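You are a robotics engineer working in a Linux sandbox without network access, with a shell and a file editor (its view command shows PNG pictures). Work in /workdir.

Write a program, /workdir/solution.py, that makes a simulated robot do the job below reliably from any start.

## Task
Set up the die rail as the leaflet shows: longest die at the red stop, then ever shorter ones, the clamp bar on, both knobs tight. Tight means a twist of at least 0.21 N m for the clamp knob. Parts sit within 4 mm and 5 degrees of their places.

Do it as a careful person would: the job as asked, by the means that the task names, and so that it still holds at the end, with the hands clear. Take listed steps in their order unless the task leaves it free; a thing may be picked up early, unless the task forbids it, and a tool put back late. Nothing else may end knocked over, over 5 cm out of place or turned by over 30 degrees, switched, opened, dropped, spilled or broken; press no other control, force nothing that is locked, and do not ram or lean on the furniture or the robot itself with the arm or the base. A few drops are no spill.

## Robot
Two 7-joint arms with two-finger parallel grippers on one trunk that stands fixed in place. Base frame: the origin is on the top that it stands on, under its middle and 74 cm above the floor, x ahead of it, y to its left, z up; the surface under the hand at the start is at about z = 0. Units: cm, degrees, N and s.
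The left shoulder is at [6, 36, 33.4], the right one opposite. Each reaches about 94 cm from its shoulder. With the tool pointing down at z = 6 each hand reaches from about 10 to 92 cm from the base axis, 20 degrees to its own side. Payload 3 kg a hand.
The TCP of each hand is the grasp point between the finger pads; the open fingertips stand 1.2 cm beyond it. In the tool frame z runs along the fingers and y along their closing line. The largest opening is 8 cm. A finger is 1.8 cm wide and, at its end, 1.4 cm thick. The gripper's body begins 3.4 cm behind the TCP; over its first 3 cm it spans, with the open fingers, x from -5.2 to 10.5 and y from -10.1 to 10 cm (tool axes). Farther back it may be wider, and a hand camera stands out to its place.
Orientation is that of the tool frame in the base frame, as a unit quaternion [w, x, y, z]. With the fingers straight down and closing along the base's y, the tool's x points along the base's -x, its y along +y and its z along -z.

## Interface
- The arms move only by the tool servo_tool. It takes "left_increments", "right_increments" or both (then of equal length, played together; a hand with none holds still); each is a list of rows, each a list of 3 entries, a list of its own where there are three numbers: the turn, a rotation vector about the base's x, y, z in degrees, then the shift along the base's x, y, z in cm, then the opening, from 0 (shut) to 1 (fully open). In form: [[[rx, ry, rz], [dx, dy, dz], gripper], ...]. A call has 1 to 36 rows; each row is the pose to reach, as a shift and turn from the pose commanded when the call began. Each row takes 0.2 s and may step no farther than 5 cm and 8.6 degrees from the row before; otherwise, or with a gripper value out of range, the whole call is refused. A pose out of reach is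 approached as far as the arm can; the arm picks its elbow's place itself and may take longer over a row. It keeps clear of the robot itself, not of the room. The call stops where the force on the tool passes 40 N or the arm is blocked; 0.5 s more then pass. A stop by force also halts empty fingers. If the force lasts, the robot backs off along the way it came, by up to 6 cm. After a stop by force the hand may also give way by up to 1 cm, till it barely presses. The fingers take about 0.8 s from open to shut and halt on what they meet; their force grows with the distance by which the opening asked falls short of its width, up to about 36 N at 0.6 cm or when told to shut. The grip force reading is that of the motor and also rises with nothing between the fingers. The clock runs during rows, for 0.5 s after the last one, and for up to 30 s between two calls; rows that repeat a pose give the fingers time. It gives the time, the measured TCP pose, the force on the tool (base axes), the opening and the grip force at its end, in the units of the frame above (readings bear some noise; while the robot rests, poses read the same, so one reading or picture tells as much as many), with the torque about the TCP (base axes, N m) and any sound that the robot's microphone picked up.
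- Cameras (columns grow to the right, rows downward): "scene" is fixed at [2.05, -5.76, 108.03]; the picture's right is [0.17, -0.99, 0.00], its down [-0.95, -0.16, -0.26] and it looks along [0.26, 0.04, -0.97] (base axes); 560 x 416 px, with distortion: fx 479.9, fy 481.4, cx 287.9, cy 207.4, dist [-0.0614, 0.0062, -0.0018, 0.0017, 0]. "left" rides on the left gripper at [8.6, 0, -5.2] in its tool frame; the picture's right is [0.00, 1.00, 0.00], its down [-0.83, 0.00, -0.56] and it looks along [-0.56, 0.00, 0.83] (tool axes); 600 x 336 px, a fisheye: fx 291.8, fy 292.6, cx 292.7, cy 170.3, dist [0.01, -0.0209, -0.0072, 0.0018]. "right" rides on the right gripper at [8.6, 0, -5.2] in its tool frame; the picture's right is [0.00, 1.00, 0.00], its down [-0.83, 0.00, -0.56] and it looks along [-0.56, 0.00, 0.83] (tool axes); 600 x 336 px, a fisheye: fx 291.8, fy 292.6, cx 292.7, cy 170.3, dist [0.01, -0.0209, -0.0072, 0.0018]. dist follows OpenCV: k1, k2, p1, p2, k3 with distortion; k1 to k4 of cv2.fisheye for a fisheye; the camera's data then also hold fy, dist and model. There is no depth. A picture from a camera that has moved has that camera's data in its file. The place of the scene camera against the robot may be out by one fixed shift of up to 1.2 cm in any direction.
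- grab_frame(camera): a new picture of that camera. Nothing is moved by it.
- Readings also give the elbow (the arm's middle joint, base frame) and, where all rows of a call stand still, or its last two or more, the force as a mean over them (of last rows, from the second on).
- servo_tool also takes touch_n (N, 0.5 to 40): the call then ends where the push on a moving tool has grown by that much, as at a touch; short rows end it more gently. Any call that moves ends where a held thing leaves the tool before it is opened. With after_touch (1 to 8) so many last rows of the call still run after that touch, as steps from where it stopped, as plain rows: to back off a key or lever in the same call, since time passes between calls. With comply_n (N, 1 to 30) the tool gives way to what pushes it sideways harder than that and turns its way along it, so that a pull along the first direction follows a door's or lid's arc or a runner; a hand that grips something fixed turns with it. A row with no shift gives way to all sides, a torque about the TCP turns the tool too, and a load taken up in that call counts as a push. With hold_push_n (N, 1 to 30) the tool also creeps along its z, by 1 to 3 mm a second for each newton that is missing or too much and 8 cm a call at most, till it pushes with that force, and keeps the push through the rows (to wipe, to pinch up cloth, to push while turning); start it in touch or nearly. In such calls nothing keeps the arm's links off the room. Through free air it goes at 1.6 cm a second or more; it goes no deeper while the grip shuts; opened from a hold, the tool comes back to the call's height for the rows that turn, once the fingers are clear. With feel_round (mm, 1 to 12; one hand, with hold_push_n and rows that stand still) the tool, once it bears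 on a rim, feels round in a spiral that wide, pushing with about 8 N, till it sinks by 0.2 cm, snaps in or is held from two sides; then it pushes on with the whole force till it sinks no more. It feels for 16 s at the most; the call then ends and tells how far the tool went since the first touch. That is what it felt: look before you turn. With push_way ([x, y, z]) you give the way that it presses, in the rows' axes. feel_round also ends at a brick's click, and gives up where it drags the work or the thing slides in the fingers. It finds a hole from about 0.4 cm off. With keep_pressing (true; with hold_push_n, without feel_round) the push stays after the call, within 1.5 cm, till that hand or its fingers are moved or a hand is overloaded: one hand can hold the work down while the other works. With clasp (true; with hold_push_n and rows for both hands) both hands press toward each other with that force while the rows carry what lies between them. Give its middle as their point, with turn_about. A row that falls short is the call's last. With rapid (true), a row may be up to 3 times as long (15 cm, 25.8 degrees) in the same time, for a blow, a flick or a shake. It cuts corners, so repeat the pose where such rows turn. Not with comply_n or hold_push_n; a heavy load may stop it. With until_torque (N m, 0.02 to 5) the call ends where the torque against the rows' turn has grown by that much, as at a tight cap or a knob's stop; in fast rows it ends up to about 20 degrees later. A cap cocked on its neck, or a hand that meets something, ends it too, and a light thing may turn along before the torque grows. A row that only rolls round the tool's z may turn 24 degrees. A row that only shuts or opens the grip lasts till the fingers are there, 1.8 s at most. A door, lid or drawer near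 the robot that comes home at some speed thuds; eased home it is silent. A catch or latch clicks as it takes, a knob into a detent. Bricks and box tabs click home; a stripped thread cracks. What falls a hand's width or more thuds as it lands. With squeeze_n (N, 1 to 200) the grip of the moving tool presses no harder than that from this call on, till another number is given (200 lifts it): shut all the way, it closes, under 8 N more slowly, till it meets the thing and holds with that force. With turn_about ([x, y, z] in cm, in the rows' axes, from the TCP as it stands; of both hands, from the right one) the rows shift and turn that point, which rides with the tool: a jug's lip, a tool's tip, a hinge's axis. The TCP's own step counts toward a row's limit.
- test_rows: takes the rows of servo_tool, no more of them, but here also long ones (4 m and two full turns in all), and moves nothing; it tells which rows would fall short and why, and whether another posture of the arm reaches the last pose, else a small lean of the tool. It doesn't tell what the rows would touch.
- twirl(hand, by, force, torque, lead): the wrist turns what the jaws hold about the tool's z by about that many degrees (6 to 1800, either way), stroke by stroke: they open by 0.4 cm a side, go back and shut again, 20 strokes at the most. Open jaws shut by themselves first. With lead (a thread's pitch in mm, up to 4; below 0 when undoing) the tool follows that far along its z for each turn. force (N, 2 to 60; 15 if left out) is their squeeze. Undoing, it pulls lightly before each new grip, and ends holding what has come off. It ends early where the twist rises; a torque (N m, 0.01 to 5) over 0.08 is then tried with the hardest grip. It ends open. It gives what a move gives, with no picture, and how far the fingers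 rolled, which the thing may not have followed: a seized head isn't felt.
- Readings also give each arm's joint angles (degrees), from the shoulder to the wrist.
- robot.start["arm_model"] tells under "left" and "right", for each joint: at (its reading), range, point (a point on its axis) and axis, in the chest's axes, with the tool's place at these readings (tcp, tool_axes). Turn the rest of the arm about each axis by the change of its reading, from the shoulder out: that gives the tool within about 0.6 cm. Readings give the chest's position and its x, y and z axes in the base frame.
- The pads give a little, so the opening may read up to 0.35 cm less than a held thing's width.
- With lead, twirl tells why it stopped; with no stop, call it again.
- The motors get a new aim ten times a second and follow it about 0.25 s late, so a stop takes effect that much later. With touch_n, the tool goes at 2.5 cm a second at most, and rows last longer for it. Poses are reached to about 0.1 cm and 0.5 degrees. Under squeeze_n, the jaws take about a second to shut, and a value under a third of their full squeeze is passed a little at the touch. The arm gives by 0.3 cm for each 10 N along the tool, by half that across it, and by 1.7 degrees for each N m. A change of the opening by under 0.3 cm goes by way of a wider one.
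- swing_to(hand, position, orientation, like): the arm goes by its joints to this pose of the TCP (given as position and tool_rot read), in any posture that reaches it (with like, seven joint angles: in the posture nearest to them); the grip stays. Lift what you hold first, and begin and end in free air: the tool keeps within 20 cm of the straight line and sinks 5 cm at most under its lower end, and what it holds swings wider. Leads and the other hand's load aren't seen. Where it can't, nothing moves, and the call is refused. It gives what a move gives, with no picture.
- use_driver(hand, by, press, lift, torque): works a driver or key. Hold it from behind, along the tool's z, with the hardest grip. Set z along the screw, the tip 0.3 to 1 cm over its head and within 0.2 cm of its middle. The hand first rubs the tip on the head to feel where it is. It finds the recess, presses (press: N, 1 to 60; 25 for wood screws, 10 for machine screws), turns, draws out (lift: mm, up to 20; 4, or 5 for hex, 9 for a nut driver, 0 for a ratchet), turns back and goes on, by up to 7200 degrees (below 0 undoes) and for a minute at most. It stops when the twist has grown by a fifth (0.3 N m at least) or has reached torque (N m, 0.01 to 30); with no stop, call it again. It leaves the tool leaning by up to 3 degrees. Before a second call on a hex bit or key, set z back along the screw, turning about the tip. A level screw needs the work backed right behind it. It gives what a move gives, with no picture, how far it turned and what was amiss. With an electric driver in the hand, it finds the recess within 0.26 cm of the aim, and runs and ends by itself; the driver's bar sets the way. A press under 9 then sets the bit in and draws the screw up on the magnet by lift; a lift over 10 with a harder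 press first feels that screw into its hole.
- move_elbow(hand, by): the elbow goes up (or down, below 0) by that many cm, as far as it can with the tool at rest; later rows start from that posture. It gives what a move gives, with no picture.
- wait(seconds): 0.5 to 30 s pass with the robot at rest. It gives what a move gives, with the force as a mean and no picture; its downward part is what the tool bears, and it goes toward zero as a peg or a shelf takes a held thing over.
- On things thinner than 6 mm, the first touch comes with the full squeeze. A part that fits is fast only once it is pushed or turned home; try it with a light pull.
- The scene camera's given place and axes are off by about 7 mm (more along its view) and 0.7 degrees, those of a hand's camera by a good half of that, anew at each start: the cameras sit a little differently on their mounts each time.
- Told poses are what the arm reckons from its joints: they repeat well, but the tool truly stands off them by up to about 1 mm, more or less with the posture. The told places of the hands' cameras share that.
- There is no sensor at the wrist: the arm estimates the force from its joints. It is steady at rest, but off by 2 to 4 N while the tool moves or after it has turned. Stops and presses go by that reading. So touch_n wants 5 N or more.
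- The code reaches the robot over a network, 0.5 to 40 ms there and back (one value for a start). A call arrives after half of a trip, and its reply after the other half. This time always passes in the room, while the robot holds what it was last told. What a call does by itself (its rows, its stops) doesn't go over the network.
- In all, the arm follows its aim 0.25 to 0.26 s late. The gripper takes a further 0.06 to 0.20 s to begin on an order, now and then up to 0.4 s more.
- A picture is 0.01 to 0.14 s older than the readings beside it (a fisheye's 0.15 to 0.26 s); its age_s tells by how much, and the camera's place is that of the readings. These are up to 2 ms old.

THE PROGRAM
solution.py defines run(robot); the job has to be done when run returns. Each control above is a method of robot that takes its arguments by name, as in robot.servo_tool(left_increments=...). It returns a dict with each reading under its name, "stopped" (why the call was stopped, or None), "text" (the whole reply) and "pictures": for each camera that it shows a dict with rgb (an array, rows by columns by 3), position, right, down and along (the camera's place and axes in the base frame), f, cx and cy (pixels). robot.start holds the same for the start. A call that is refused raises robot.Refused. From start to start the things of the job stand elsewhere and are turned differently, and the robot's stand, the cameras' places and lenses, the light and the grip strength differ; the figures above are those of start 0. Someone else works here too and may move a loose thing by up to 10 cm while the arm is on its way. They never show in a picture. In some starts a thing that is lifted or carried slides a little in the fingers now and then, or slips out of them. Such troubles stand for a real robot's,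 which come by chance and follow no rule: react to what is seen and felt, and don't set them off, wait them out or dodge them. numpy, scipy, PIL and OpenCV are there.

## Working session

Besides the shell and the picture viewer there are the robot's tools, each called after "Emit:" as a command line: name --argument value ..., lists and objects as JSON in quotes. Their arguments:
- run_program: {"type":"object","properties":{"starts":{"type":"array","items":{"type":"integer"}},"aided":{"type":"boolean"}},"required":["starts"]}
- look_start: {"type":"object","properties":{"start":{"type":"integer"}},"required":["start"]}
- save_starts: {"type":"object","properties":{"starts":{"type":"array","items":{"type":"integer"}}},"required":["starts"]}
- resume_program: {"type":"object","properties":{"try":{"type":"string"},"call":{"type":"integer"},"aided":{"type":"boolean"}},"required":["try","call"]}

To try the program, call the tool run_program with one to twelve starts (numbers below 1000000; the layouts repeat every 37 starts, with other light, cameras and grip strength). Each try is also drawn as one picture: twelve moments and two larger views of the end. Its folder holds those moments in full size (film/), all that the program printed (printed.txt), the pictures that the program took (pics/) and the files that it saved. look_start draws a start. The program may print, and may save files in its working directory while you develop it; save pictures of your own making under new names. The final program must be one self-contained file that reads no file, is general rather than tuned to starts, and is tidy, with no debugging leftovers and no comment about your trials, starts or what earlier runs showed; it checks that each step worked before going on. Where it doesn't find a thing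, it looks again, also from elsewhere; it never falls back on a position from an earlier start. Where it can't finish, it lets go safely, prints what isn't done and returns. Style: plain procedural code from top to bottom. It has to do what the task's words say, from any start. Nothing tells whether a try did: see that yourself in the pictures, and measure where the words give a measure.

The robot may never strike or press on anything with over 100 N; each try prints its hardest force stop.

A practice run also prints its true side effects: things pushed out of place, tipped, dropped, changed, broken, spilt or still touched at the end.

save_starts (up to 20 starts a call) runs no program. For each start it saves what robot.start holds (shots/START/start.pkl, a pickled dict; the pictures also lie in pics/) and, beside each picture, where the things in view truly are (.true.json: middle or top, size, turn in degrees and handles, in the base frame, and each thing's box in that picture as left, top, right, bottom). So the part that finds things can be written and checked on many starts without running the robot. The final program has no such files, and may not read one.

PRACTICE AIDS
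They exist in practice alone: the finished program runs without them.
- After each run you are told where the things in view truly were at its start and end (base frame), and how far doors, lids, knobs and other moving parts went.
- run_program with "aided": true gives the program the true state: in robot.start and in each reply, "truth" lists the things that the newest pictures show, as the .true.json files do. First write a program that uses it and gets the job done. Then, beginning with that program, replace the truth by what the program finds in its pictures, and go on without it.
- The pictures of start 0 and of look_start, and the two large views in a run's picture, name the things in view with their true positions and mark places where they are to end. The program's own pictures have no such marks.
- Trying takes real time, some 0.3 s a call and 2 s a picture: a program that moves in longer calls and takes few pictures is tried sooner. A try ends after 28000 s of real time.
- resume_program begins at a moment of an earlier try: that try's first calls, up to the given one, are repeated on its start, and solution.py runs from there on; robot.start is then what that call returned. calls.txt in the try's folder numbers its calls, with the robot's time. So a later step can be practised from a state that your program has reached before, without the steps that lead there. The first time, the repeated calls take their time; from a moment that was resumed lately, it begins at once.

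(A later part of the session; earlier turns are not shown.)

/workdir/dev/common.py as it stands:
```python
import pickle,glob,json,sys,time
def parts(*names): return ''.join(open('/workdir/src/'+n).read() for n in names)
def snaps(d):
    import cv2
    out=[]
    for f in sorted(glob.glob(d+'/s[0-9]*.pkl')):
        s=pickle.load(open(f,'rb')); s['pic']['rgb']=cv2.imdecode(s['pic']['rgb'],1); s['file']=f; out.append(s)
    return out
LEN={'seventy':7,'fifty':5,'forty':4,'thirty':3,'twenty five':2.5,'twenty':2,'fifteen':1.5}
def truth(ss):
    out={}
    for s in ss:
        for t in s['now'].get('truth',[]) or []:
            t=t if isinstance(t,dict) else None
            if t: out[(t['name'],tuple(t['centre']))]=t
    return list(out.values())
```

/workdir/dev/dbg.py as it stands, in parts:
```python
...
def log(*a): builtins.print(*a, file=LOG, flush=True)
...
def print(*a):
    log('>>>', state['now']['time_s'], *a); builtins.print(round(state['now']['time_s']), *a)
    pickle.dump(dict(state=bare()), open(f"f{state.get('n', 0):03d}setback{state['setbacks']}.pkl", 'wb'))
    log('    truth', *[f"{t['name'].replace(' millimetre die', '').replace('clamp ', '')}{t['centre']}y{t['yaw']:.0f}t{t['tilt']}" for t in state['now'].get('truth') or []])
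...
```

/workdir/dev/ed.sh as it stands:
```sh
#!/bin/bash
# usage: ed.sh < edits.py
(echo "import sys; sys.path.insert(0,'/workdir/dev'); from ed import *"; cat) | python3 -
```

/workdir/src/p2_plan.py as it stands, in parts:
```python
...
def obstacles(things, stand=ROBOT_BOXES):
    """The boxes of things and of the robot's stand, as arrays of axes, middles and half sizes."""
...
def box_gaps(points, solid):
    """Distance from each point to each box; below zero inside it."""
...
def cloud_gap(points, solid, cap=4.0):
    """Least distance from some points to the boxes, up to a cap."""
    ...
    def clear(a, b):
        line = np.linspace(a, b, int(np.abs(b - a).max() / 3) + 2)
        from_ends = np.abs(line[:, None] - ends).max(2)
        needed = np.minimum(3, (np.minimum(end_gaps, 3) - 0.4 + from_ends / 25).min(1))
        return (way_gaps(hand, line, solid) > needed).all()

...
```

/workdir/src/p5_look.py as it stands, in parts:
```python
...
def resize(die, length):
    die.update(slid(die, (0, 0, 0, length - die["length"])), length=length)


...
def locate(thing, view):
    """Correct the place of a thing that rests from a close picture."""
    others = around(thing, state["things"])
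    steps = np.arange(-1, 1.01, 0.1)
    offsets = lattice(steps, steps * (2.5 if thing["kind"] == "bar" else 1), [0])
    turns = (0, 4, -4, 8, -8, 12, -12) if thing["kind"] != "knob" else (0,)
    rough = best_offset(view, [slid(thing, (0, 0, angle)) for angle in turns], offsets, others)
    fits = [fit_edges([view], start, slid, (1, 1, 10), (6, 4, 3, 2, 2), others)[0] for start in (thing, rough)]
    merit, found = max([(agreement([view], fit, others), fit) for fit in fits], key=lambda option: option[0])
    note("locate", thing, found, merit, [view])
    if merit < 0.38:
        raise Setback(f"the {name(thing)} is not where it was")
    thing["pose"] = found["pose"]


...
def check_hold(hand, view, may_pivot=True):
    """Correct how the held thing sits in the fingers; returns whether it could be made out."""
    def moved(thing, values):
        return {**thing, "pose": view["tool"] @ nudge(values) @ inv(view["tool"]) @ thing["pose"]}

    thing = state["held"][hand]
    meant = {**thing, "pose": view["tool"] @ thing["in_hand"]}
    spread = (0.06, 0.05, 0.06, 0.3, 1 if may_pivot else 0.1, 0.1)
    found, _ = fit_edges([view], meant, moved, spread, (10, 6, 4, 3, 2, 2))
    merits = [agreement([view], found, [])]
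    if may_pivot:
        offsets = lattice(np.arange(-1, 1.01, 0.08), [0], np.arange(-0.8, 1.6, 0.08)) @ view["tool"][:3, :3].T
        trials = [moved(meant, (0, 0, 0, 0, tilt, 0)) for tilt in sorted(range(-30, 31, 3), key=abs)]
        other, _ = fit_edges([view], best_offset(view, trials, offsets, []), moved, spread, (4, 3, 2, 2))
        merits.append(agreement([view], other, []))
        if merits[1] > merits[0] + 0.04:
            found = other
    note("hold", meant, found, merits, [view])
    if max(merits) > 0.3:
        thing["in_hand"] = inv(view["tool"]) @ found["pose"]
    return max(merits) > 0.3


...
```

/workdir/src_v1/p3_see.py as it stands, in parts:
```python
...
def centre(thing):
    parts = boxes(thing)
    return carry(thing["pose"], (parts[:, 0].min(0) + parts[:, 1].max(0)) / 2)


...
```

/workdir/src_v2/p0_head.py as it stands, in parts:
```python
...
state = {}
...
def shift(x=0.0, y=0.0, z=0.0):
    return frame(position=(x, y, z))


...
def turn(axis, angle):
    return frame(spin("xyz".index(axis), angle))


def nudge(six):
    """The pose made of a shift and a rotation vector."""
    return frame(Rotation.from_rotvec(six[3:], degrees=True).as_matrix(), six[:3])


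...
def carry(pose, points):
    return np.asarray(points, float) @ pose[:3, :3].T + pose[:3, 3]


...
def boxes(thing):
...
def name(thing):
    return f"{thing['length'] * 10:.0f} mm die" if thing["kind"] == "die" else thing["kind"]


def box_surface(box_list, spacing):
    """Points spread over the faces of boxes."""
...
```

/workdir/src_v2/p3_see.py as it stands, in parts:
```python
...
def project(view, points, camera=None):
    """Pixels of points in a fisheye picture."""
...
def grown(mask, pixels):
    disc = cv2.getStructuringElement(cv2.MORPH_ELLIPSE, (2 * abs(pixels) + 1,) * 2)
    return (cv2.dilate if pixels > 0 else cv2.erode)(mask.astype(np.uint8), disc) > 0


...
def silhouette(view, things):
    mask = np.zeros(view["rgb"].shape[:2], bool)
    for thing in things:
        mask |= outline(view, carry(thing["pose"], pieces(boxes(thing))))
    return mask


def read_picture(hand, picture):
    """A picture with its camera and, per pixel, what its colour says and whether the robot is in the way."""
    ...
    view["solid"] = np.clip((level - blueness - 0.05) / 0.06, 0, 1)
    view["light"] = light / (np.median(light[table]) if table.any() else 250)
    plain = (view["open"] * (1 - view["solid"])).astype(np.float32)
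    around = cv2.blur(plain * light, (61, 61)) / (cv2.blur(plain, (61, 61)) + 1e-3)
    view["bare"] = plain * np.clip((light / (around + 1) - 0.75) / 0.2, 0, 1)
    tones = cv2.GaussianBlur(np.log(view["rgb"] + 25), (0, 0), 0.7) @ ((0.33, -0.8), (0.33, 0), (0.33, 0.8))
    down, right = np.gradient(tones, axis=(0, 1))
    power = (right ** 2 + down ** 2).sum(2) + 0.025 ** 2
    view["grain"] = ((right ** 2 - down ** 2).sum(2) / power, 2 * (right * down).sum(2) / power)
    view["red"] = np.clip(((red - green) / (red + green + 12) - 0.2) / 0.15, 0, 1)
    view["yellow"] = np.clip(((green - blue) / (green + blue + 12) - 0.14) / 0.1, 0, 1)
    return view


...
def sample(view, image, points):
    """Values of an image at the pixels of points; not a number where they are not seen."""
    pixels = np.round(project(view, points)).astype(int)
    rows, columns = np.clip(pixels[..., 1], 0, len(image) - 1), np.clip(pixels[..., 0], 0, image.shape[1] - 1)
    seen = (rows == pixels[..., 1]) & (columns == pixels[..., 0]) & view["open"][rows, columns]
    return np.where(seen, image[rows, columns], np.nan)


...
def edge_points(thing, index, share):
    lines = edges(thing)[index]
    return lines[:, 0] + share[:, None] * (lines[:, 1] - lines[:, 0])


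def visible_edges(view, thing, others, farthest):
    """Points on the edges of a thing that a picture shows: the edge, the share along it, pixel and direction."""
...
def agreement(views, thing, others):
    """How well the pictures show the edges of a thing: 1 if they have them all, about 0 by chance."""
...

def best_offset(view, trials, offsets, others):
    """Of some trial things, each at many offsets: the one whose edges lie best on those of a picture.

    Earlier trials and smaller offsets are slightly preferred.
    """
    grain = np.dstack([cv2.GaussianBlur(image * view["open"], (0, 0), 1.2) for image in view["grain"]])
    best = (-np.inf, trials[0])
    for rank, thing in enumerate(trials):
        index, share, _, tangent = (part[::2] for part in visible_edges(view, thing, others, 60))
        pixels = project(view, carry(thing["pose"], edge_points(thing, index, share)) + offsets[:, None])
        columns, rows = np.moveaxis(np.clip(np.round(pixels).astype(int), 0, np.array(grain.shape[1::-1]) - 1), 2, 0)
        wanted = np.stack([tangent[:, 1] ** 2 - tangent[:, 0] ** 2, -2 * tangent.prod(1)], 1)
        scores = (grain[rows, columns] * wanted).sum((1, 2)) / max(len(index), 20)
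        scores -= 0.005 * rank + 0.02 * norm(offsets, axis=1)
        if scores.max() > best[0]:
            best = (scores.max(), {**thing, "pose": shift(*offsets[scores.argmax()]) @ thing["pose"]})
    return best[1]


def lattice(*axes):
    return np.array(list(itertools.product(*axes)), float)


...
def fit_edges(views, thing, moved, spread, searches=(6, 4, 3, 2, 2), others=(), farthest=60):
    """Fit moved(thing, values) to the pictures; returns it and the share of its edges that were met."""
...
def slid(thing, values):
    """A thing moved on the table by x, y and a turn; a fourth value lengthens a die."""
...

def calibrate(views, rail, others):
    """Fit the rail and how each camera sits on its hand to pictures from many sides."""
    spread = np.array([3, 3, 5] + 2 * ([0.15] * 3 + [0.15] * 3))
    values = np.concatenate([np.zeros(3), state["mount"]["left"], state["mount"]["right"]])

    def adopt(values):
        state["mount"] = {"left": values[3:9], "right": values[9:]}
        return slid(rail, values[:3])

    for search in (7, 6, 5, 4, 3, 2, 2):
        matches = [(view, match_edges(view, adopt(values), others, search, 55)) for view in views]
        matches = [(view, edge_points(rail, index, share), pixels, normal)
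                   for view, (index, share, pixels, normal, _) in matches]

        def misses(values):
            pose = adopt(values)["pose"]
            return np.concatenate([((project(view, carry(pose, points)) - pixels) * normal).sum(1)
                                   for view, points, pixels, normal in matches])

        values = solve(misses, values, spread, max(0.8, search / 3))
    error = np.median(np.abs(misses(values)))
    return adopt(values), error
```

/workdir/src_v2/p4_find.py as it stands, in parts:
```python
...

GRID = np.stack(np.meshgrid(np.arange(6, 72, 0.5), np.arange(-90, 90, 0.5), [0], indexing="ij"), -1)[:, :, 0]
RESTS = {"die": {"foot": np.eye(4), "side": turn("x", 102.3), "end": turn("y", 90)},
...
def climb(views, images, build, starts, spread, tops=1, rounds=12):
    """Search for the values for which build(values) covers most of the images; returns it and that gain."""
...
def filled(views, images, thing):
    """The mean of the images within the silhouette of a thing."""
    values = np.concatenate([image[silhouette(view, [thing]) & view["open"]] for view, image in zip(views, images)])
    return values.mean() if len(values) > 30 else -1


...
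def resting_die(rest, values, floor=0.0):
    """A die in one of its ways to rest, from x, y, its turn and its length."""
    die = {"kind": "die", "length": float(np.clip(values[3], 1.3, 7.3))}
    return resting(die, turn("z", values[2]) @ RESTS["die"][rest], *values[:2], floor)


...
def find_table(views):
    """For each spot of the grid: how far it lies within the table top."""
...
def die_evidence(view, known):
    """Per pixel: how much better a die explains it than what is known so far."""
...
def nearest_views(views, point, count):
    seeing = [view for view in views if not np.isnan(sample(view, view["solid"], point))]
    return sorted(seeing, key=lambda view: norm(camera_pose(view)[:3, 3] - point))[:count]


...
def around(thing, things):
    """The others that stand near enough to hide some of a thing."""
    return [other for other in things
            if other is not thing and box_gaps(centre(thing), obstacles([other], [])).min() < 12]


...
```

```bash
cd /workdir; python3 - <<'E'
import re
for s,a,b in ((9,235,262),(25,160,184)):
    print('==',s)
    for l in open(f'runs/024_start{s}/log.txt'):
        if l.startswith('   .'):
            t=float(l.split()[2])
            if a<t<b: print(l[:170].rstrip())
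E
cd dev; python3 - <<'E'
from common import *
for s in (9,25):
    print(s,[(x['file'][-7:-4],x['now']['time_s']) for x in snaps(f'../runs/024_start{s}')[:30] if any('leaflet' in t['name'] for t in x['now'].get('truth') or [])][-5:])
E
grep -n 'missed' -B8 ../runs/024_start21/log.txt | cut -c1-200
```

```text
== 9
   . wait 236.3 {'seconds': 1.5}
   . servo_tool 239.0  r [30.96, -8.49, 15.67] F[-3.3, 3.9, 0.6] M[-0.21, -0.34, -0.07] w4.22 J[44, -9, -2, 160, 52, 37, 59]
   . swing_to 240.9  r [36.28, 13.92, 17.76] F[-0.6, -0.5, -0.6] M[-0.06, 0.09, 0.02] w4.22 J[50, 19, 6, 118, 22, 47, 27]
   . swing_to 242.8  r [34.56, 32.51, 15.14] F[1.4, -5.3, -3.1] M[0.36, 0.13, -0.11] w4.22 J[63, 46, 6, 76, -5, 58, -7]
   . servo_tool 245.1  r [34.72, 32.43, 11.71] F[2.6, -4.4, -1.0] M[0.42, 0.15, -0.16] w4.22 J[63, 49, 6, 76, -5, 55, -7]
   . servo_tool 248.6 {'touch_n': 9} r [34.77, 32.45, 5.24] F[-1.1, 0.0, -0.9] M[0.02, -0.05, 0.08] w4.22 J[63, 56, 6, 74, -6, 50, -7]
   . servo_tool 250.0  r [34.79, 32.45, 5.2] F[-1.4, -0.3, -1.8] M[-0.06, 0.13, 0.05] w1.6 J[63, 56, 5, 74, -6, 50, -7]
   . servo_tool 251.3  r [34.75, 32.45, 6.73] F[-0.5, -0.3, -5.6] M[-0.02, 0.14, 0.1] w1.6 J[63, 54, 6, 75, -6, 51, -7]
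   . servo_tool 252.8  r [34.78, 32.42, 15.15] F[-0.3, -0.8, -5.2] M[0.09, -0.12, 0.07] w1.6 J[63, 46, 6, 76, -6, 58, -7]
   . swing_to 255.1  r [31.18, 16.7, 15.62] F[1.8, -1.2, -5.3] M[0.11, 0.11, 0.03] w1.6 J[53, 18, 12, 125, -16, 31, -72]
   . servo_tool 256.4  r [31.17, 16.75, 15.68] F[1.5, -2.0, -3.0] M[0.27, 0.05, 0.02] w7.99 J[53, 18, 12, 125, -16, 31, -72]
   . wait 258.4 {'seconds': 1.5}
== 25
   . swing_to 161.8  l [29.13, -24.32, 16.22] F[1.0, 0.4, 0.9] M[-0.45, -0.14, -0.21] w4.16 J[55, 30, 15, 103, -3, 50, -69]
   . swing_to 163.7  l [35.05, -35.85, 15.15] F[1.7, 0.7, 0.8] M[-0.45, 0.04, -0.34] w4.16 J[63, 55, 8, 61, -7, 65, -19]
   . servo_tool 166.0  l [34.92, -36.13, 11.73] F[-0.3, 0.9, -1.4] M[-0.37, -0.2, -0.22] w4.16 J[64, 58, 8, 60, -8, 62, -18]
   . servo_tool 169.6 {'touch_n': 9} l [34.99, -36.08, 5.19] F[0.5, 0.1, 3.6] M[-0.16, 0.0, 0.2] w4.16 J[64, 64, 8, 58, -8, 57, -18]
   . servo_tool 170.9  l [34.99, -36.09, 5.19] F[-0.1, 0.6, 3.5] M[-0.21, -0.05, 0.17] w1.59 J[64, 64, 8, 58, -8, 57, -18]
   . servo_tool 172.2  l [34.95, -35.98, 6.74] F[1.2, -0.4, -0.6] M[0.05, 0.12, -0.05] w1.59 J[63, 62, 8, 60, -8, 58, -18]
   . servo_tool 173.7  l [34.95, -36.07, 15.12] F[1.5, -1.1, -1.4] M[0.18, 0.14, 0.0] w1.59 J[63, 55, 9, 61, -8, 64, -18]
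   . swing_to 175.9  l [39.28, -18.21, 18.12] F[-0.4, -1.2, -0.9] M[0.07, -0.2, -0.05] w1.59 J[48, 25, 12, 107, -10, 48, -68]
   . swing_to 178.0  l [34.0, 6.24, 15.72] F[-0.2, -0.8, -0.7] M[-0.08, -0.06, -0.14] w1.59 J[35, -5, 13, 154, -11, 30, -118]
   . servo_tool 179.5  l [34.01, 6.21, 15.72] F[0.6, -0.4, 3.7] M[-0.2, 0.08, -0.13] w7.99 J[35, -5, 13, 154, -11, 30, -118]
   . wait 181.5 {'seconds': 1.5}
9 [('023', 191.1), ('024', 208.9), ('026', 237.3), ('028', 259.4), ('030', 271.7)]
25 [('022', 182.5), ('026', 232.2), ('028', 254.9), ('029', 261.1), ('030', 263.7)]
70-   . swing_to 161.4  r [26.55, 39.96, 21.17] F[2.7, -3.3, 2.6] M[0.11, -0.25, -0.06] w4.2 J[34, 54, 51, 85, -29, 35, -28] 
71-   . swing_to 162.3  r [26.63, 39.99, 15.22] F[3.2, -3.1, 2.6] M[-0.07, -0.22, -0.15] w4.2 J[36, 59, 47, 84, -31, 30, -29] 
72-locate s21 70 mm die moved [-0.02 -0.15  0.  ] [0.  0.  0.2] merit 0.75 at [26.55 39.92  2.6 ] -67.5 | err [-0.05 -0.08  0.  ] -67.0 0
73-LENGTH 7.0 6.94
74-   . servo_tool 164.6  r [26.62, 39.76, 10.67] F[2.1, -2.5, 1.8] M[0.02, -0.33, -0.1] w4.2 J[38, 63, 44, 84, -32, 27, -30] 
75-   . servo_tool 168.2 {'touch_n': 9} r [26.66, 39.79, 4.19] F[1.9, -0.9, 1.1] M[-0.09, 0.26, 0.11] w4.2 J[41, 70, 41, 79, -33, 23, -31] 
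76-   . servo_tool 169.5  r [26.68, 39.78, 4.17] F[1.4, -1.6, -0.2] M[0.16, 0.15, -0.1] w0.0 J[41, 70, 41, 79, -33, 23, -31] 
77-   . servo_tool 170.8  r [26.68, 39.78, 4.17] F[1.4, -1.6, -0.1] M[0.14, 0.12, -0.11] w4.2 J[41, 70, 41, 79, -33, 23, -31] 
78:setback the fingers missed the 70 mm die
```

```bash
cd /workdir/dev; cat > t23.py <<'E'
from t5 import *
def load(s):
    d=f'../runs/024_start{s}'; D=pickle.load(open(d+'/drops.pkl','rb')); S=snaps(d); state.clear(); state.update(D['state'])
    def view(n):
        x=S[n-1]; state['now']=x['now']; v=read_picture(x['hand'],x['pic']); v['n']=n; return v
    return D,S,view
if __name__=='__main__':
    ims=[]
    for s,idx in ((21,(2,3)),(28,(0,4)),(25,(4,)),(30,(2,3))):
        D,S,view=load(s)
        T=[t for x in S[D['n'][0]:] for t in x['now']['truth']]
        for i in idx:
            kind,L,c,a,b=D['close'][i]; row=[]
            if kind=='knob': c={28:(34.1,-7.4,4.2),30:(23.6,5.3,1.3)}[s]; ns=[v['n'] for v in nearest_views([view(n) for n in range(D['n'][0]+1,len(S)+1)],np.array(c),4)]
            else: ns=range(a+1,b+1)
            for n in ns:
                v=view(n); u=project(v,np.array(c)); im=cv2.getRectSubPix(v['rgb'],(150,120),tuple(map(float,u)))
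                row.append(cv2.resize(im[::-1,::-1,::-1],None,fx=1.7,fy=1.7,interpolation=cv2.INTER_CUBIC))
            while len(row)<4: row.append(row[0]*0)
            ims.append(np.hstack(row))
    cv2.imwrite('v.png',np.vstack(ims))
E
python3 t23.py
```

```text
Traceback (most recent call last):
  File "/workdir/dev/t23.py", line 17, in <module>
    v=view(n); u=project(v,np.array(c)); im=cv2.getRectSubPix(v['rgb'],(150,120),tuple(map(float,u)))
  File "/workdir/dev/t23.py", line 5, in view
    x=S[n-1]; state['now']=x['now']; v=read_picture(x['hand'],x['pic']); v['n']=n; return v
                                       ~~~~~~~~~~~~^^^^^^^^^^^^^^^^^^^^
  File "<string>", line 578, in read_picture
  File "/workdir/dev/t5.py", line 47, in pose_of
    def pose_of(h): return state['T']
                           ~~~~~^^^^^
KeyError: 'T'
```

View /workdir/dev/v.png

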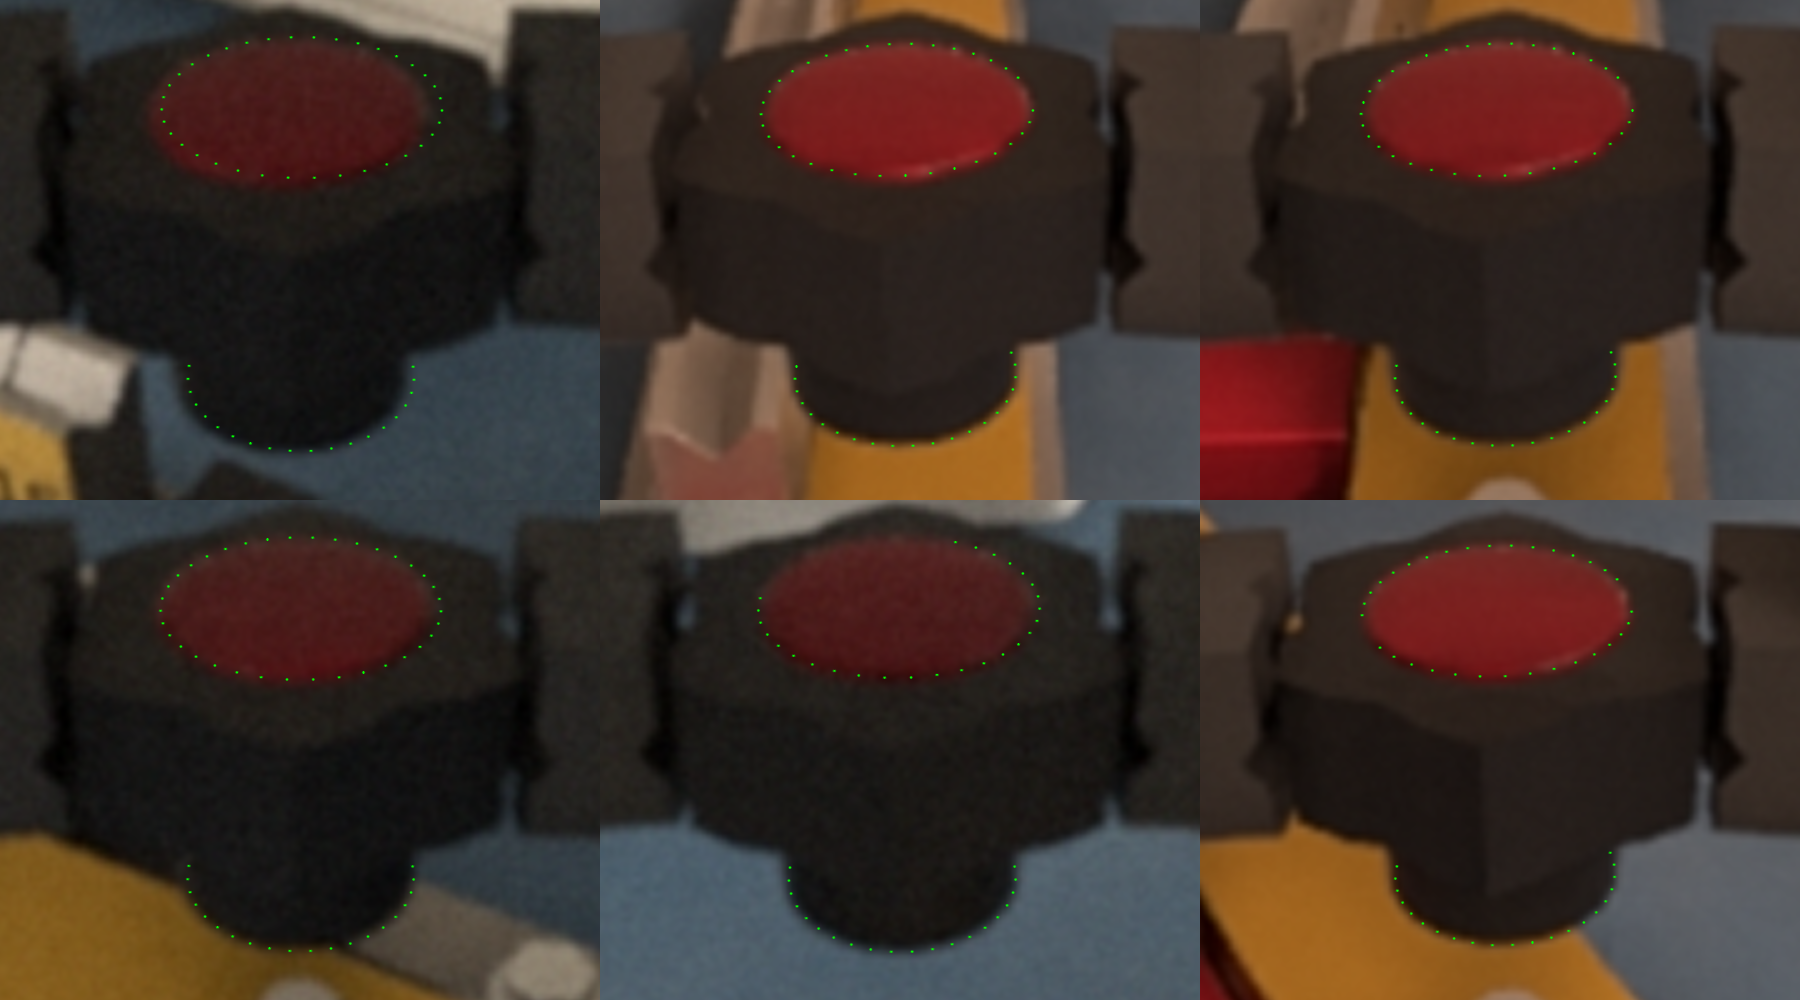

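```bash
cd /workdir/dev; export OMP_NUM_THREADS=1 OPENBLAS_NUM_THREADS=1; cat > al.py <<'E'
from common import *
exec(parts('p0_head.py','p1_arm.py','p2_plan.py','p3_see.py','p4_find.py','p5_look.py','p6_choose.py','p7_carry.py','p8_job.py'))
np.set_printoptions(precision=2,suppress=True,linewidth=200)
def note(*a): pass
E
sed -i 's/from t5 import/from al import/' t23.py; python3 t23.py
```

```text
[ WARN:0@4.919] global loadsave.cpp:1063 imwrite_ Unsupported depth image for selected encoder is fallbacked to CV_8U.
```

View /workdir/dev/v.png

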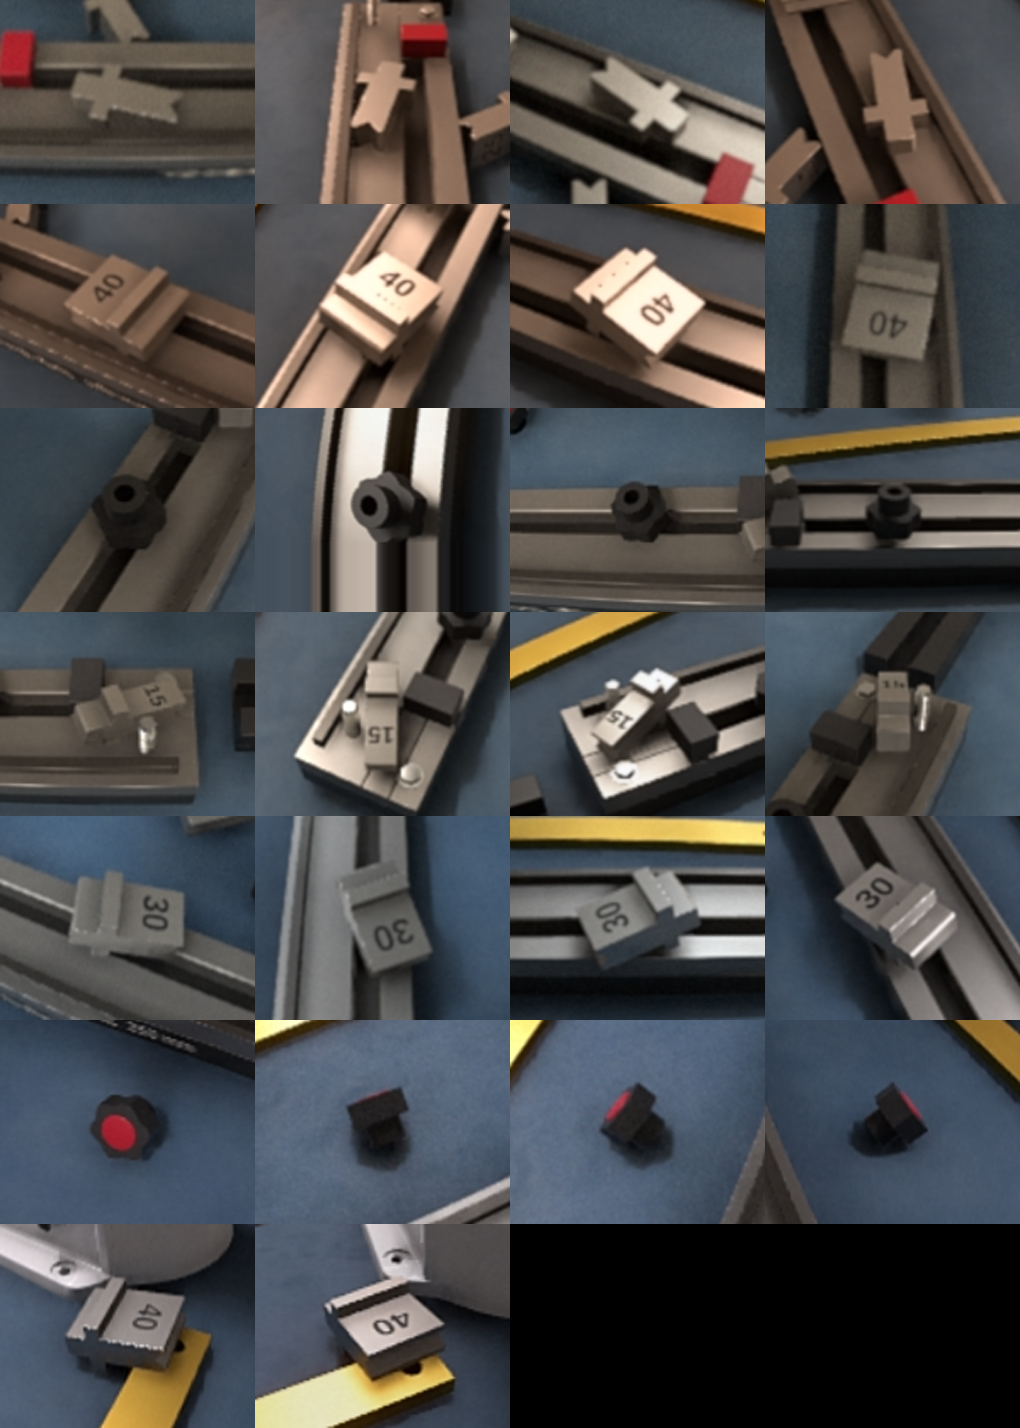

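```bash
cd /workdir/dev; export OMP_NUM_THREADS=1 OPENBLAS_NUM_THREADS=1; ./ed.sh <<'E'
sub('p3_see.py','''    view["grain"] = ((right ** 2 - down ** 2).sum(2) / power, 2 * (right * down).sum(2) / power)
''','''    view["grain"] = ((right ** 2 - down ** 2).sum(2) / power, 2 * (right * down).sum(2) / power)
    view["soft grain"] = np.dstack([cv2.GaussianBlur(image * view["open"], (0, 0), 1.2) for image in view["grain"]])
''')
cut('p3_see.py','def best_offset','def lattice','''def best_offsets(views, trials, offsets, others, bias=0.0):
    """Trial things, each at the offset where its edges lie best on those of the pictures; the best first.

    A bias favours earlier trials and smaller offsets.
    """
    found = []
    for rank, thing in enumerate(trials):
        total, count = np.zeros(len(offsets)), 0
        for view in views:
            index, share, _, tangent = (part[::2] for part in visible_edges(view, thing, others, 60))
            pixels = project(view, carry(thing["pose"], edge_points(thing, index, share)) + offsets[:, None])
            columns, rows = np.clip(np.round(pixels).astype(int), 0, np.array(view["open"].shape[::-1]) - 1).T
            wanted = np.stack([tangent[:, 1] ** 2 - tangent[:, 0] ** 2, -2 * tangent.prod(1)], 1)
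            total += np.einsum("poi,pi->o", view["soft grain"][rows, columns], wanted)
            count += len(index)
        scores = total / max(count, 20) - bias * (rank / 4 + norm(offsets, axis=1))
        found.append((scores.max(), {**thing, "pose": shift(*offsets[scores.argmax()]) @ thing["pose"]}))
    return [thing for _, thing in sorted(found, key=lambda option: -option[0])]


''')
sub('p5_look.py','rough = best_offset(view, [slid(thing, (0, 0, angle)) for angle in turns], offsets, others)','rough = best_offsets([view], [slid(thing, (0, 0, angle)) for angle in turns], offsets, others, 0.02)[0]')
sub('p5_look.py','''        other, _ = fit_edges([view], best_offset(view, trials, offsets, []), moved, spread, (4, 3, 2, 2))
''','''        rough = best_offsets([view], trials, offsets, [], 0.02)[0]
        other, _ = fit_edges([view], rough, moved, spread, (4, 3, 2, 2))
''')
sub('p3_see.py','''def calibrate(''','''def tumbled(thing, values):
    """A thing shifted and turned about its middle in all six ways."""
    middle = centre(thing)
    return {**thing, "pose": shift(*middle) @ nudge(values) @ shift(*-middle) @ thing["pose"]}


def calibrate(''')
sub('p4_find.py','np.arange(6, 72, 0.5), np.arange(-90','np.arange(0, 72, 0.5), np.arange(-90')
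E
cat > ../src/p4b_fallen.py <<'E'


# ---------------------------------------------------------------- finding a part that has fallen

def evidence(thing, view, known):
    """Per pixel: how much better a missing die or knob explains it than what is known."""
    image = die_evidence(view, known)
    bars = [other for other in known if other["kind"] == "bar"]
    others = grown(silhouette(view, [other for other in known if other["kind"] in ("die", "knob")]), 1)
    on_bar = grown(silhouette(view, bars), -2) & view["open"] & ~others
    image[on_bar] = 0.7 - 1.4 * view["yellow"][on_bar]
    if thing["kind"] == "knob":
        dark = np.maximum(np.clip((0.75 - view["light"]) / 0.2, 0, 1), view["red"])
        image = np.where(image > 0, image * (0.2 + 0.8 * dark), image)
        on_rail = silhouette(view, [state["rail"]]) & view["open"] & ~others & ~on_bar
        usual = cv2.medianBlur(np.uint8(np.clip(view["light"] * 60, 0, 255)), 41) / 60
        image[on_rail] = np.clip(2 - 3.3 * view["light"] / (usual + 0.02), -1, 0.7)[on_rail]
    return image


def posed(thing, values):
    """A thing from the place of its middle, the way it leans, how far, and its turn about its own axis."""
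    pose = shift(*values[:3]) @ turn("z", values[3]) @ turn("y", values[4]) @ turn("z", values[5])
    return {**thing, "pose": pose @ shift(*-centre({**thing, "pose": np.eye(4)}))}


def outline_fits(thing, views, images, spot, count):
    """Some poses about a spot in which a thing covers the images well; the best first."""
    cells = spot + lattice(np.arange(-4, 4.1, 0.5), np.arange(-4, 4.1, 0.5), np.arange(0.5, 10, 0.5))
    shown = np.mean([np.nan_to_num(sample(view, cv2.blur(image, (5, 5)), cells)) for view, image in zip(views, images)], 0)
    middle = cells[shown >= min(0.7 * shown.max(), shown.max())].mean(0)
    turns = (thing["kind"] == "die") * 1
    fits = []
    for _ in range(count):
        angles = Rotation.random(60, random_state=state["random"]).as_euler("ZYZ", degrees=True) * (1, 1, turns)
        fits.append(climb(views, images, lambda values: posed(thing, values), [(*middle, *three) for three in angles],
                          (0.6, 0.6, 0.6, 18, 18, 18 * turns), rounds=22))
    return sorted(fits, key=lambda fit: -fit[1])


def fallen_at(thing, views, spot, known):
    """The pose of a die or knob that lies in any way about a spot, and how surely it is that."""
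    images = [evidence(thing, view, known) for view in views]
    fits = outline_fits(thing, views, images, spot, 12)
    if thing["kind"] == "knob":
        return fits[0][0], filled(views, images, fits[0][0])
    others = around(fits[0][0], known)
    roughs = [fit for fit, _ in fits[:8]]
    floors = [0] + [boxes(host)[0, 1, 2] for host in others
                    if host["kind"] in ("rail", "holder") and box_gaps(spot, obstacles([host], [])).min() < 3]
    steps = np.arange(-4, 4.01, 0.2)
    for floor in floors[-1:]:
        trials = [resting_die(rest, (*spot[:2], yaw, thing["length"]), floor)
                  for rest in ("side", "end") for yaw in range(0, 360, 6)]
        roughs += best_offsets(views, trials, lattice(steps, steps, [0]), [])[:6]
    best = (None, 0)
    for rough in roughs:
        die, _ = fit_edges(views, rough, tumbled, (0.3, 0.3, 0.3, 5, 5, 5), (5, 4, 3, 2, 2), others)
        merit = agreement(views, die, others)
        note("cand", die, merit, filled(views, images, die))
        if merit > best[1] and cloud_gap(carry(die["pose"], box_surface(boxes(die), 1)), obstacles(others, [])) > -0.4:
            best = (die, merit)
    return best
E
cd ..; git mv 2>/dev/null; mv src/p4b_fallen.py src/p4x_fallen.py; cd dev; sed -i "s/'p4_find.py',/'p4_find.py','p4x_fallen.py',/" al.py t5.py
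cat > t24.py <<'E'
from t23 import *
import al
C=[]
def note(tag,*a):
    if tag=='cand': C.append(a)
al.note=note
def draw(v,t,c):
    im=v['rgb'].copy(); u=project(v,c); z=3
    im=cv2.resize(cv2.getRectSubPix(im,(110,90),tuple(map(float,u))),None,fx=z,fy=z,interpolation=cv2.INTER_CUBIC).clip(0,255).astype(np.uint8)
    if t:
        for p in (visible_edges(v,t,[],60)[2]-u+(55,45))*z: cv2.circle(im,tuple(map(int,p)),1,(0,255,0),-1)
    return im[::-1,::-1,::-1]
KN={21:(28.6,-44.3,1.5),27:(60.7,-33.8,1.3),28:(34.1,-7.4,4.2),30:(23.6,5.3,1.3),9:(24.4,11.7,2.2),25:(15.9,-2.3,1.2)}
def case(s):
    D,S,view=load(s); state['table']=np.pad(state['table'],((144-len(state['table']),0),(0,0)),mode='edge'); 
    V=[view(n) for n in range(D['n'][0]+1,len(S)+1)]; state['table']=find_table(V[:D['n'][1]-D['n'][0]])
    known=[t for t in state['things'] if not t.get('dummy')]
    return D,S,V,known
if __name__=='__main__':
  ims=[]
  for s in eval(sys.argv[1]):
    D,S,V,known=case(s)
    for kind,L,c,a,b in D['close']:
        if c[2]<0 or kind not in sys.argv[2]: continue
        vs=[v for v in V if a<v['n']<=b]
        if kind=='knob': c=np.array(KN[s]); vs=nearest_views(V,c,5)
        th=dict(kind=kind,**({'length':L} if L else {})); C.clear(); t0=time.time()
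        f,m=fallen_at(th,vs,c*(1,1,0)+(0.8,-0.7,0),known)
        T=[t for x in S[-30:] for t in x['now']['truth'] if norm(t['centre']-c)<0.5]
        print(s,name(th),c,len(vs),T and T[-1]['tilt'],'|',f and ((centre(f)-c),round(np.degrees(np.arccos(f['pose'][2,2])))),round(m,2),f'{time.time()-t0:.0f}s','|',' '.join(f"{x[1]:.2f}/{x[2]:.1f}" for x in C),flush=True)
        ims.append(np.hstack([draw(v,f,c) for v in (vs*2)[:2]]))
  while len(ims)%3: ims.append(ims[0]*0)
  cv2.imwrite(sys.argv[3],np.vstack([np.hstack(ims[i:i+3]) for i in range(0,len(ims),3)]))
E
(python3 t24.py 21,27,28 die,knob v.png > /tmp/a.txt 2>&1 & python3 t24.py 30,9,25 die,knob w.png > /tmp/b.txt 2>&1; wait); cat /tmp/a.txt /tmp/b.txt
```

```text
21 knob [ 28.6 -44.3   1.5] 5 90 | (array([-0.05,  0.43, -0.03]), 57) 0.79 1s | 
21 30 mm die [7.8 0.6 1.5] 3 90 | (array([0.04, 0.08, 0.12]), 90) 0.62 5s | 0.62/0.9 0.62/0.9 0.62/0.9 0.16/0.8 0.15/0.9 0.16/0.8 0.16/0.9 0.62/0.9 0.62/0.9 0.62/0.9 0.62/0.9 0.62/0.9 0.62/0.9 0.25/0.7
21 15 mm die [32.2  7.8  3.8] 4 90 | (array([-0.04,  0.04,  0.  ]), 90) 0.59 6s | 0.55/0.9 0.56/0.9 0.55/0.9 0.18/0.9 0.23/0.9 0.14/0.8 0.24/0.9 0.26/0.9 0.59/0.0 0.59/0.0 0.17/0.0 0.16/0.0 0.16/-0.3 0.18/0.0
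21 40 mm die [33.  -2.8  4.3] 4 102 | (array([-0.04, -0.03, -0.02]), 102) 0.69 7s | 0.12/0.0 0.15/0.0 0.12/0.0 0.02/0.0 0.09/0.0 0.26/0.0 0.14/0.0 0.16/0.0 0.69/-0.0 0.69/-0.0 0.69/-0.0 0.69/-0.0 0.34/-0.0 0.29/-0.0
21 25 mm die [38.9  8.4  1.3] 4 90 | (array([ 0.02,  0.  , -0.05]), 90) 0.62 6s | 0.62/0.8 0.62/0.8 0.62/0.8 0.17/0.7 0.19/0.7 0.18/0.7 0.18/0.7 0.20/0.8 0.62/0.8 0.62/0.8 0.62/0.8 0.12/0.1 0.12/0.1 0.18/0.0
27 knob [ 60.7 -33.8   1.3] 5 60 | (array([-0.46,  0.19,  0.03]), 130) 0.7 1s | 
27 20 mm die [17.9  2.9  1. ] 4 90 | (array([-0.01,  0.05,  0.04]), 89) 0.55 6s | 0.55/0.8 0.55/0.8 0.55/0.8 0.55/0.8 0.55/0.8 0.55/0.8 0.20/0.7 0.19/0.7 0.55/0.8 0.55/0.8 0.55/0.8 0.24/0.2 0.19/0.7 0.16/-0.6
27 30 mm die [44.3 28.2  1.3] 4 102 | (array([ 0.1 , -0.09, -0.22]), 101) 0.55 6s | 0.54/0.9 0.55/0.9 0.54/0.9 0.54/0.9 0.54/0.9 0.54/0.9 0.54/0.9 0.41/0.9 0.54/0.9 0.54/0.9 0.53/0.9 0.48/0.9 0.39/0.9 0.21/0.8
27 15 mm die [38.3  8.6  0.8] 4 90 | (array([-0.17,  0.01, -0.19]), 91) 0.55 5s | 0.55/0.8 0.54/0.8 0.54/0.8 0.55/0.8 0.53/0.8 0.53/0.8 0.21/0.8 0.20/0.8 0.55/0.8 0.34/0.0 0.34/0.1 0.13/0.0 0.55/0.8 0.08/-0.0
27 40 mm die [43.2 -5.3  1.3] 4 102 | (array([-0.18,  0.13, -0.  ]), 102) 0.65 7s | 0.65/0.9 0.65/0.9 0.65/0.9 0.65/0.9 0.65/0.9 0.65/0.9 0.65/0.9 0.31/0.9 0.65/0.9 0.65/0.9 0.65/0.9 0.65/0.9 0.25/0.9 0.21/0.8
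28 knob [34.1 -7.4  4.2] 5 178 | (array([ 0.06, -0.69, -0.74]), 94) -0.14 1s | 
28 25 mm die [  8.6 -15.1   1.3] 2 90 | (array([-0.04,  0.01,  0.01]), 90) 0.66 3s | 0.66/0.8 0.66/0.8 0.66/0.8 0.66/0.8 0.42/0.8 0.64/0.8 0.47/0.8 0.20/0.7 0.66/0.8 0.66/0.8 0.66/0.8 0.24/0.1 0.22/0.6 0.20/0.7
28 50 mm die [ 15.2 -30.9   1.3] 2 102 | (array([ 0.03, -0.06,  0.1 ]), 102) 0.79 3s | 0.25/0.8 0.39/0.9 0.25/0.8 0.27/0.8 0.27/0.8 0.26/0.8 0.27/0.8 0.16/0.7 0.79/0.8 0.79/0.8 0.34/0.4 0.36/0.5 0.79/0.8 0.33/0.5
28 40 mm die [38.7 58.7  1.3] 4 102 | (array([-0.08, -0.1 ,  0.08]), 102) 0.67 7s | 0.67/0.9 0.67/0.9 0.67/0.9 0.67/0.9 0.67/0.9 0.67/0.9 0.67/0.9 0.67/0.9 0.67/0.9 0.67/0.9 0.67/0.9 0.67/0.9 0.25/0.8 0.24/0.5
28 15 mm die [ 32.8 -15.6   4.3] 4 102 | (array([ 0.06, -0.09,  0.09]), 102) 0.53 5s | 0.53/0.0 0.53/0.0 0.39/0.0 0.11/0.0 0.53/0.0 0.06/0.0 0.07/0.0 0.05/0.0 0.53/0.0 0.53/0.0 0.53/0.0 0.10/-0.2 0.10/-0.5 0.19/-0.2
30 50 mm die [19.3 37.9  1.3] 1 102 | (array([-0.04, -0.03,  0.08]), 102) 0.82 2s | 0.81/1.0 0.76/1.0 0.69/0.9 0.35/0.9 0.27/0.9 0.74/1.0 0.27/0.9 0.36/0.9 0.82/1.0 0.80/1.0 0.82/1.0 0.41/0.0 0.80/1.0 0.28/0.8
30 15 mm die [ 28.1 -28.2   0.8] 4 90 | (array([-0.1 , -0.03,  0.06]), 90) 0.64 6s | 0.64/0.7 0.64/0.7 0.64/0.7 0.64/0.7 0.64/0.7 0.14/0.7 0.23/0.6 0.32/0.7 0.64/0.7 0.64/0.7 0.28/-0.1 0.64/0.7 0.28/-0.1 0.28/-0.1
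30 knob [23.6  5.3  1.3] 5 60 | (array([-0.27, -0.34,  0.19]), 132) 0.67 1s | 
30 40 mm die [10.7 24.5  1.7] 2 83 | (array([ 0.01, -0.03,  0.04]), 83) 0.71 4s | 0.29/0.8 0.22/0.7 0.15/0.7 0.10/0.7 0.71/0.8 0.10/0.7 0.12/0.8 0.70/0.8 0.40/0.6 0.32/0.2 0.42/0.7 0.32/0.6 0.37/0.5 0.40/0.7
9 25 mm die [42.7 39.7  1.3] 4 102 | (array([-0.13, -0.08,  0.15]), 102) 0.69 6s | 0.69/0.9 0.69/0.9 0.69/0.9 0.69/0.9 0.69/0.9 0.69/0.9 0.69/0.9 0.69/0.9 0.69/0.9 0.69/0.9 0.69/0.9 0.68/0.9 0.33/0.8 0.35/0.8
9 15 mm die [ 32.9 -32.8   0.8] 4 90 | (array([-0.08, -0.02,  0.01]), 90) 0.62 5s | 0.62/0.8 0.62/0.8 0.62/0.8 0.62/0.8 0.62/0.8 0.62/0.8 0.62/0.8 0.61/0.8 0.61/0.8 0.62/0.8 0.61/0.8 0.20/0.1 0.16/0.6 0.21/0.1
9 knob [24.4 11.7  2.2] 5 0 | (array([ 0.09, -0.03,  0.28]), 21) 0.35 1s | 
9 70 mm die [11.6 -7.1  1.3] 3 102 | (array([-0.01,  0.02,  0.07]), 102) 0.71 7s | 0.71/0.9 0.71/0.9 0.71/0.9 0.71/0.9 0.71/0.9 0.71/0.9 0.71/0.9 0.71/0.9 0.71/0.9 0.71/0.9 0.71/0.9 0.33/0.7 0.34/0.8 0.29/-0.5
9 40 mm die [50.1 17.2  1.3] 4 102 | (array([-0.13, -0.  ,  0.14]), 103) 0.67 7s | 0.67/0.8 0.67/0.8 0.67/0.8 0.67/0.8 0.32/0.8 0.32/0.8 0.32/0.8 0.32/0.8 0.67/0.8 0.67/0.8 0.67/0.8 0.67/0.8 0.67/0.8 0.27/0.7
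25 knob [15.9 -2.3  1.2] 5 180 | (array([0.02, 0.01, 0.15]), 177) 0.57 1s | 
25 50 mm die [47.7 -4.9  1.3] 4 102 | (array([ 0.02,  0.  , -0.02]), 102) 0.62 8s | 0.62/0.9 0.62/0.9 0.62/0.9 0.62/0.9 0.62/0.9 0.42/0.9 0.42/0.9 0.29/0.9 0.62/0.9 0.62/0.9 0.62/0.9 0.44/0.9 0.26/0.8 0.34/0.9
25 25 mm die [26.3 28.4  1.3] 3 102 | (array([-0.01,  0.09, -0.01]), 102) 0.71 5s | 0.71/0.9 0.71/0.9 0.71/0.9 0.71/0.9 0.71/0.9 0.71/0.9 0.38/0.8 0.38/0.8 0.71/0.9 0.71/0.9 0.71/0.9 0.71/0.9 0.71/0.9 0.22/0.3
25 15 mm die [ 23.1 -36.1   0.8] 2 90 | (array([-0.16,  0.04,  0.07]), 90) 0.69 3s | 0.69/0.8 0.69/0.8 0.69/0.8 0.38/0.8 0.69/0.8 0.35/0.8 0.10/0.9 0.14/0.9 0.68/0.8 0.68/0.8 0.68/0.8 0.35/0.8 0.30/0.2 0.28/0.1
25 30 mm die [34.8 -4.9  4.3] 4 102 | (array([-0.01,  0.01, -0.  ]), 102) 0.53 7s | 0.18/0.1 0.21/0.1 0.51/0.1 0.18/0.1 0.11/0.1 0.16/0.1 0.12/0.1 0.13/0.1 0.53/0.1 0.53/0.1 0.53/0.1 0.53/0.1 0.31/0.1 0.29/0.1
```

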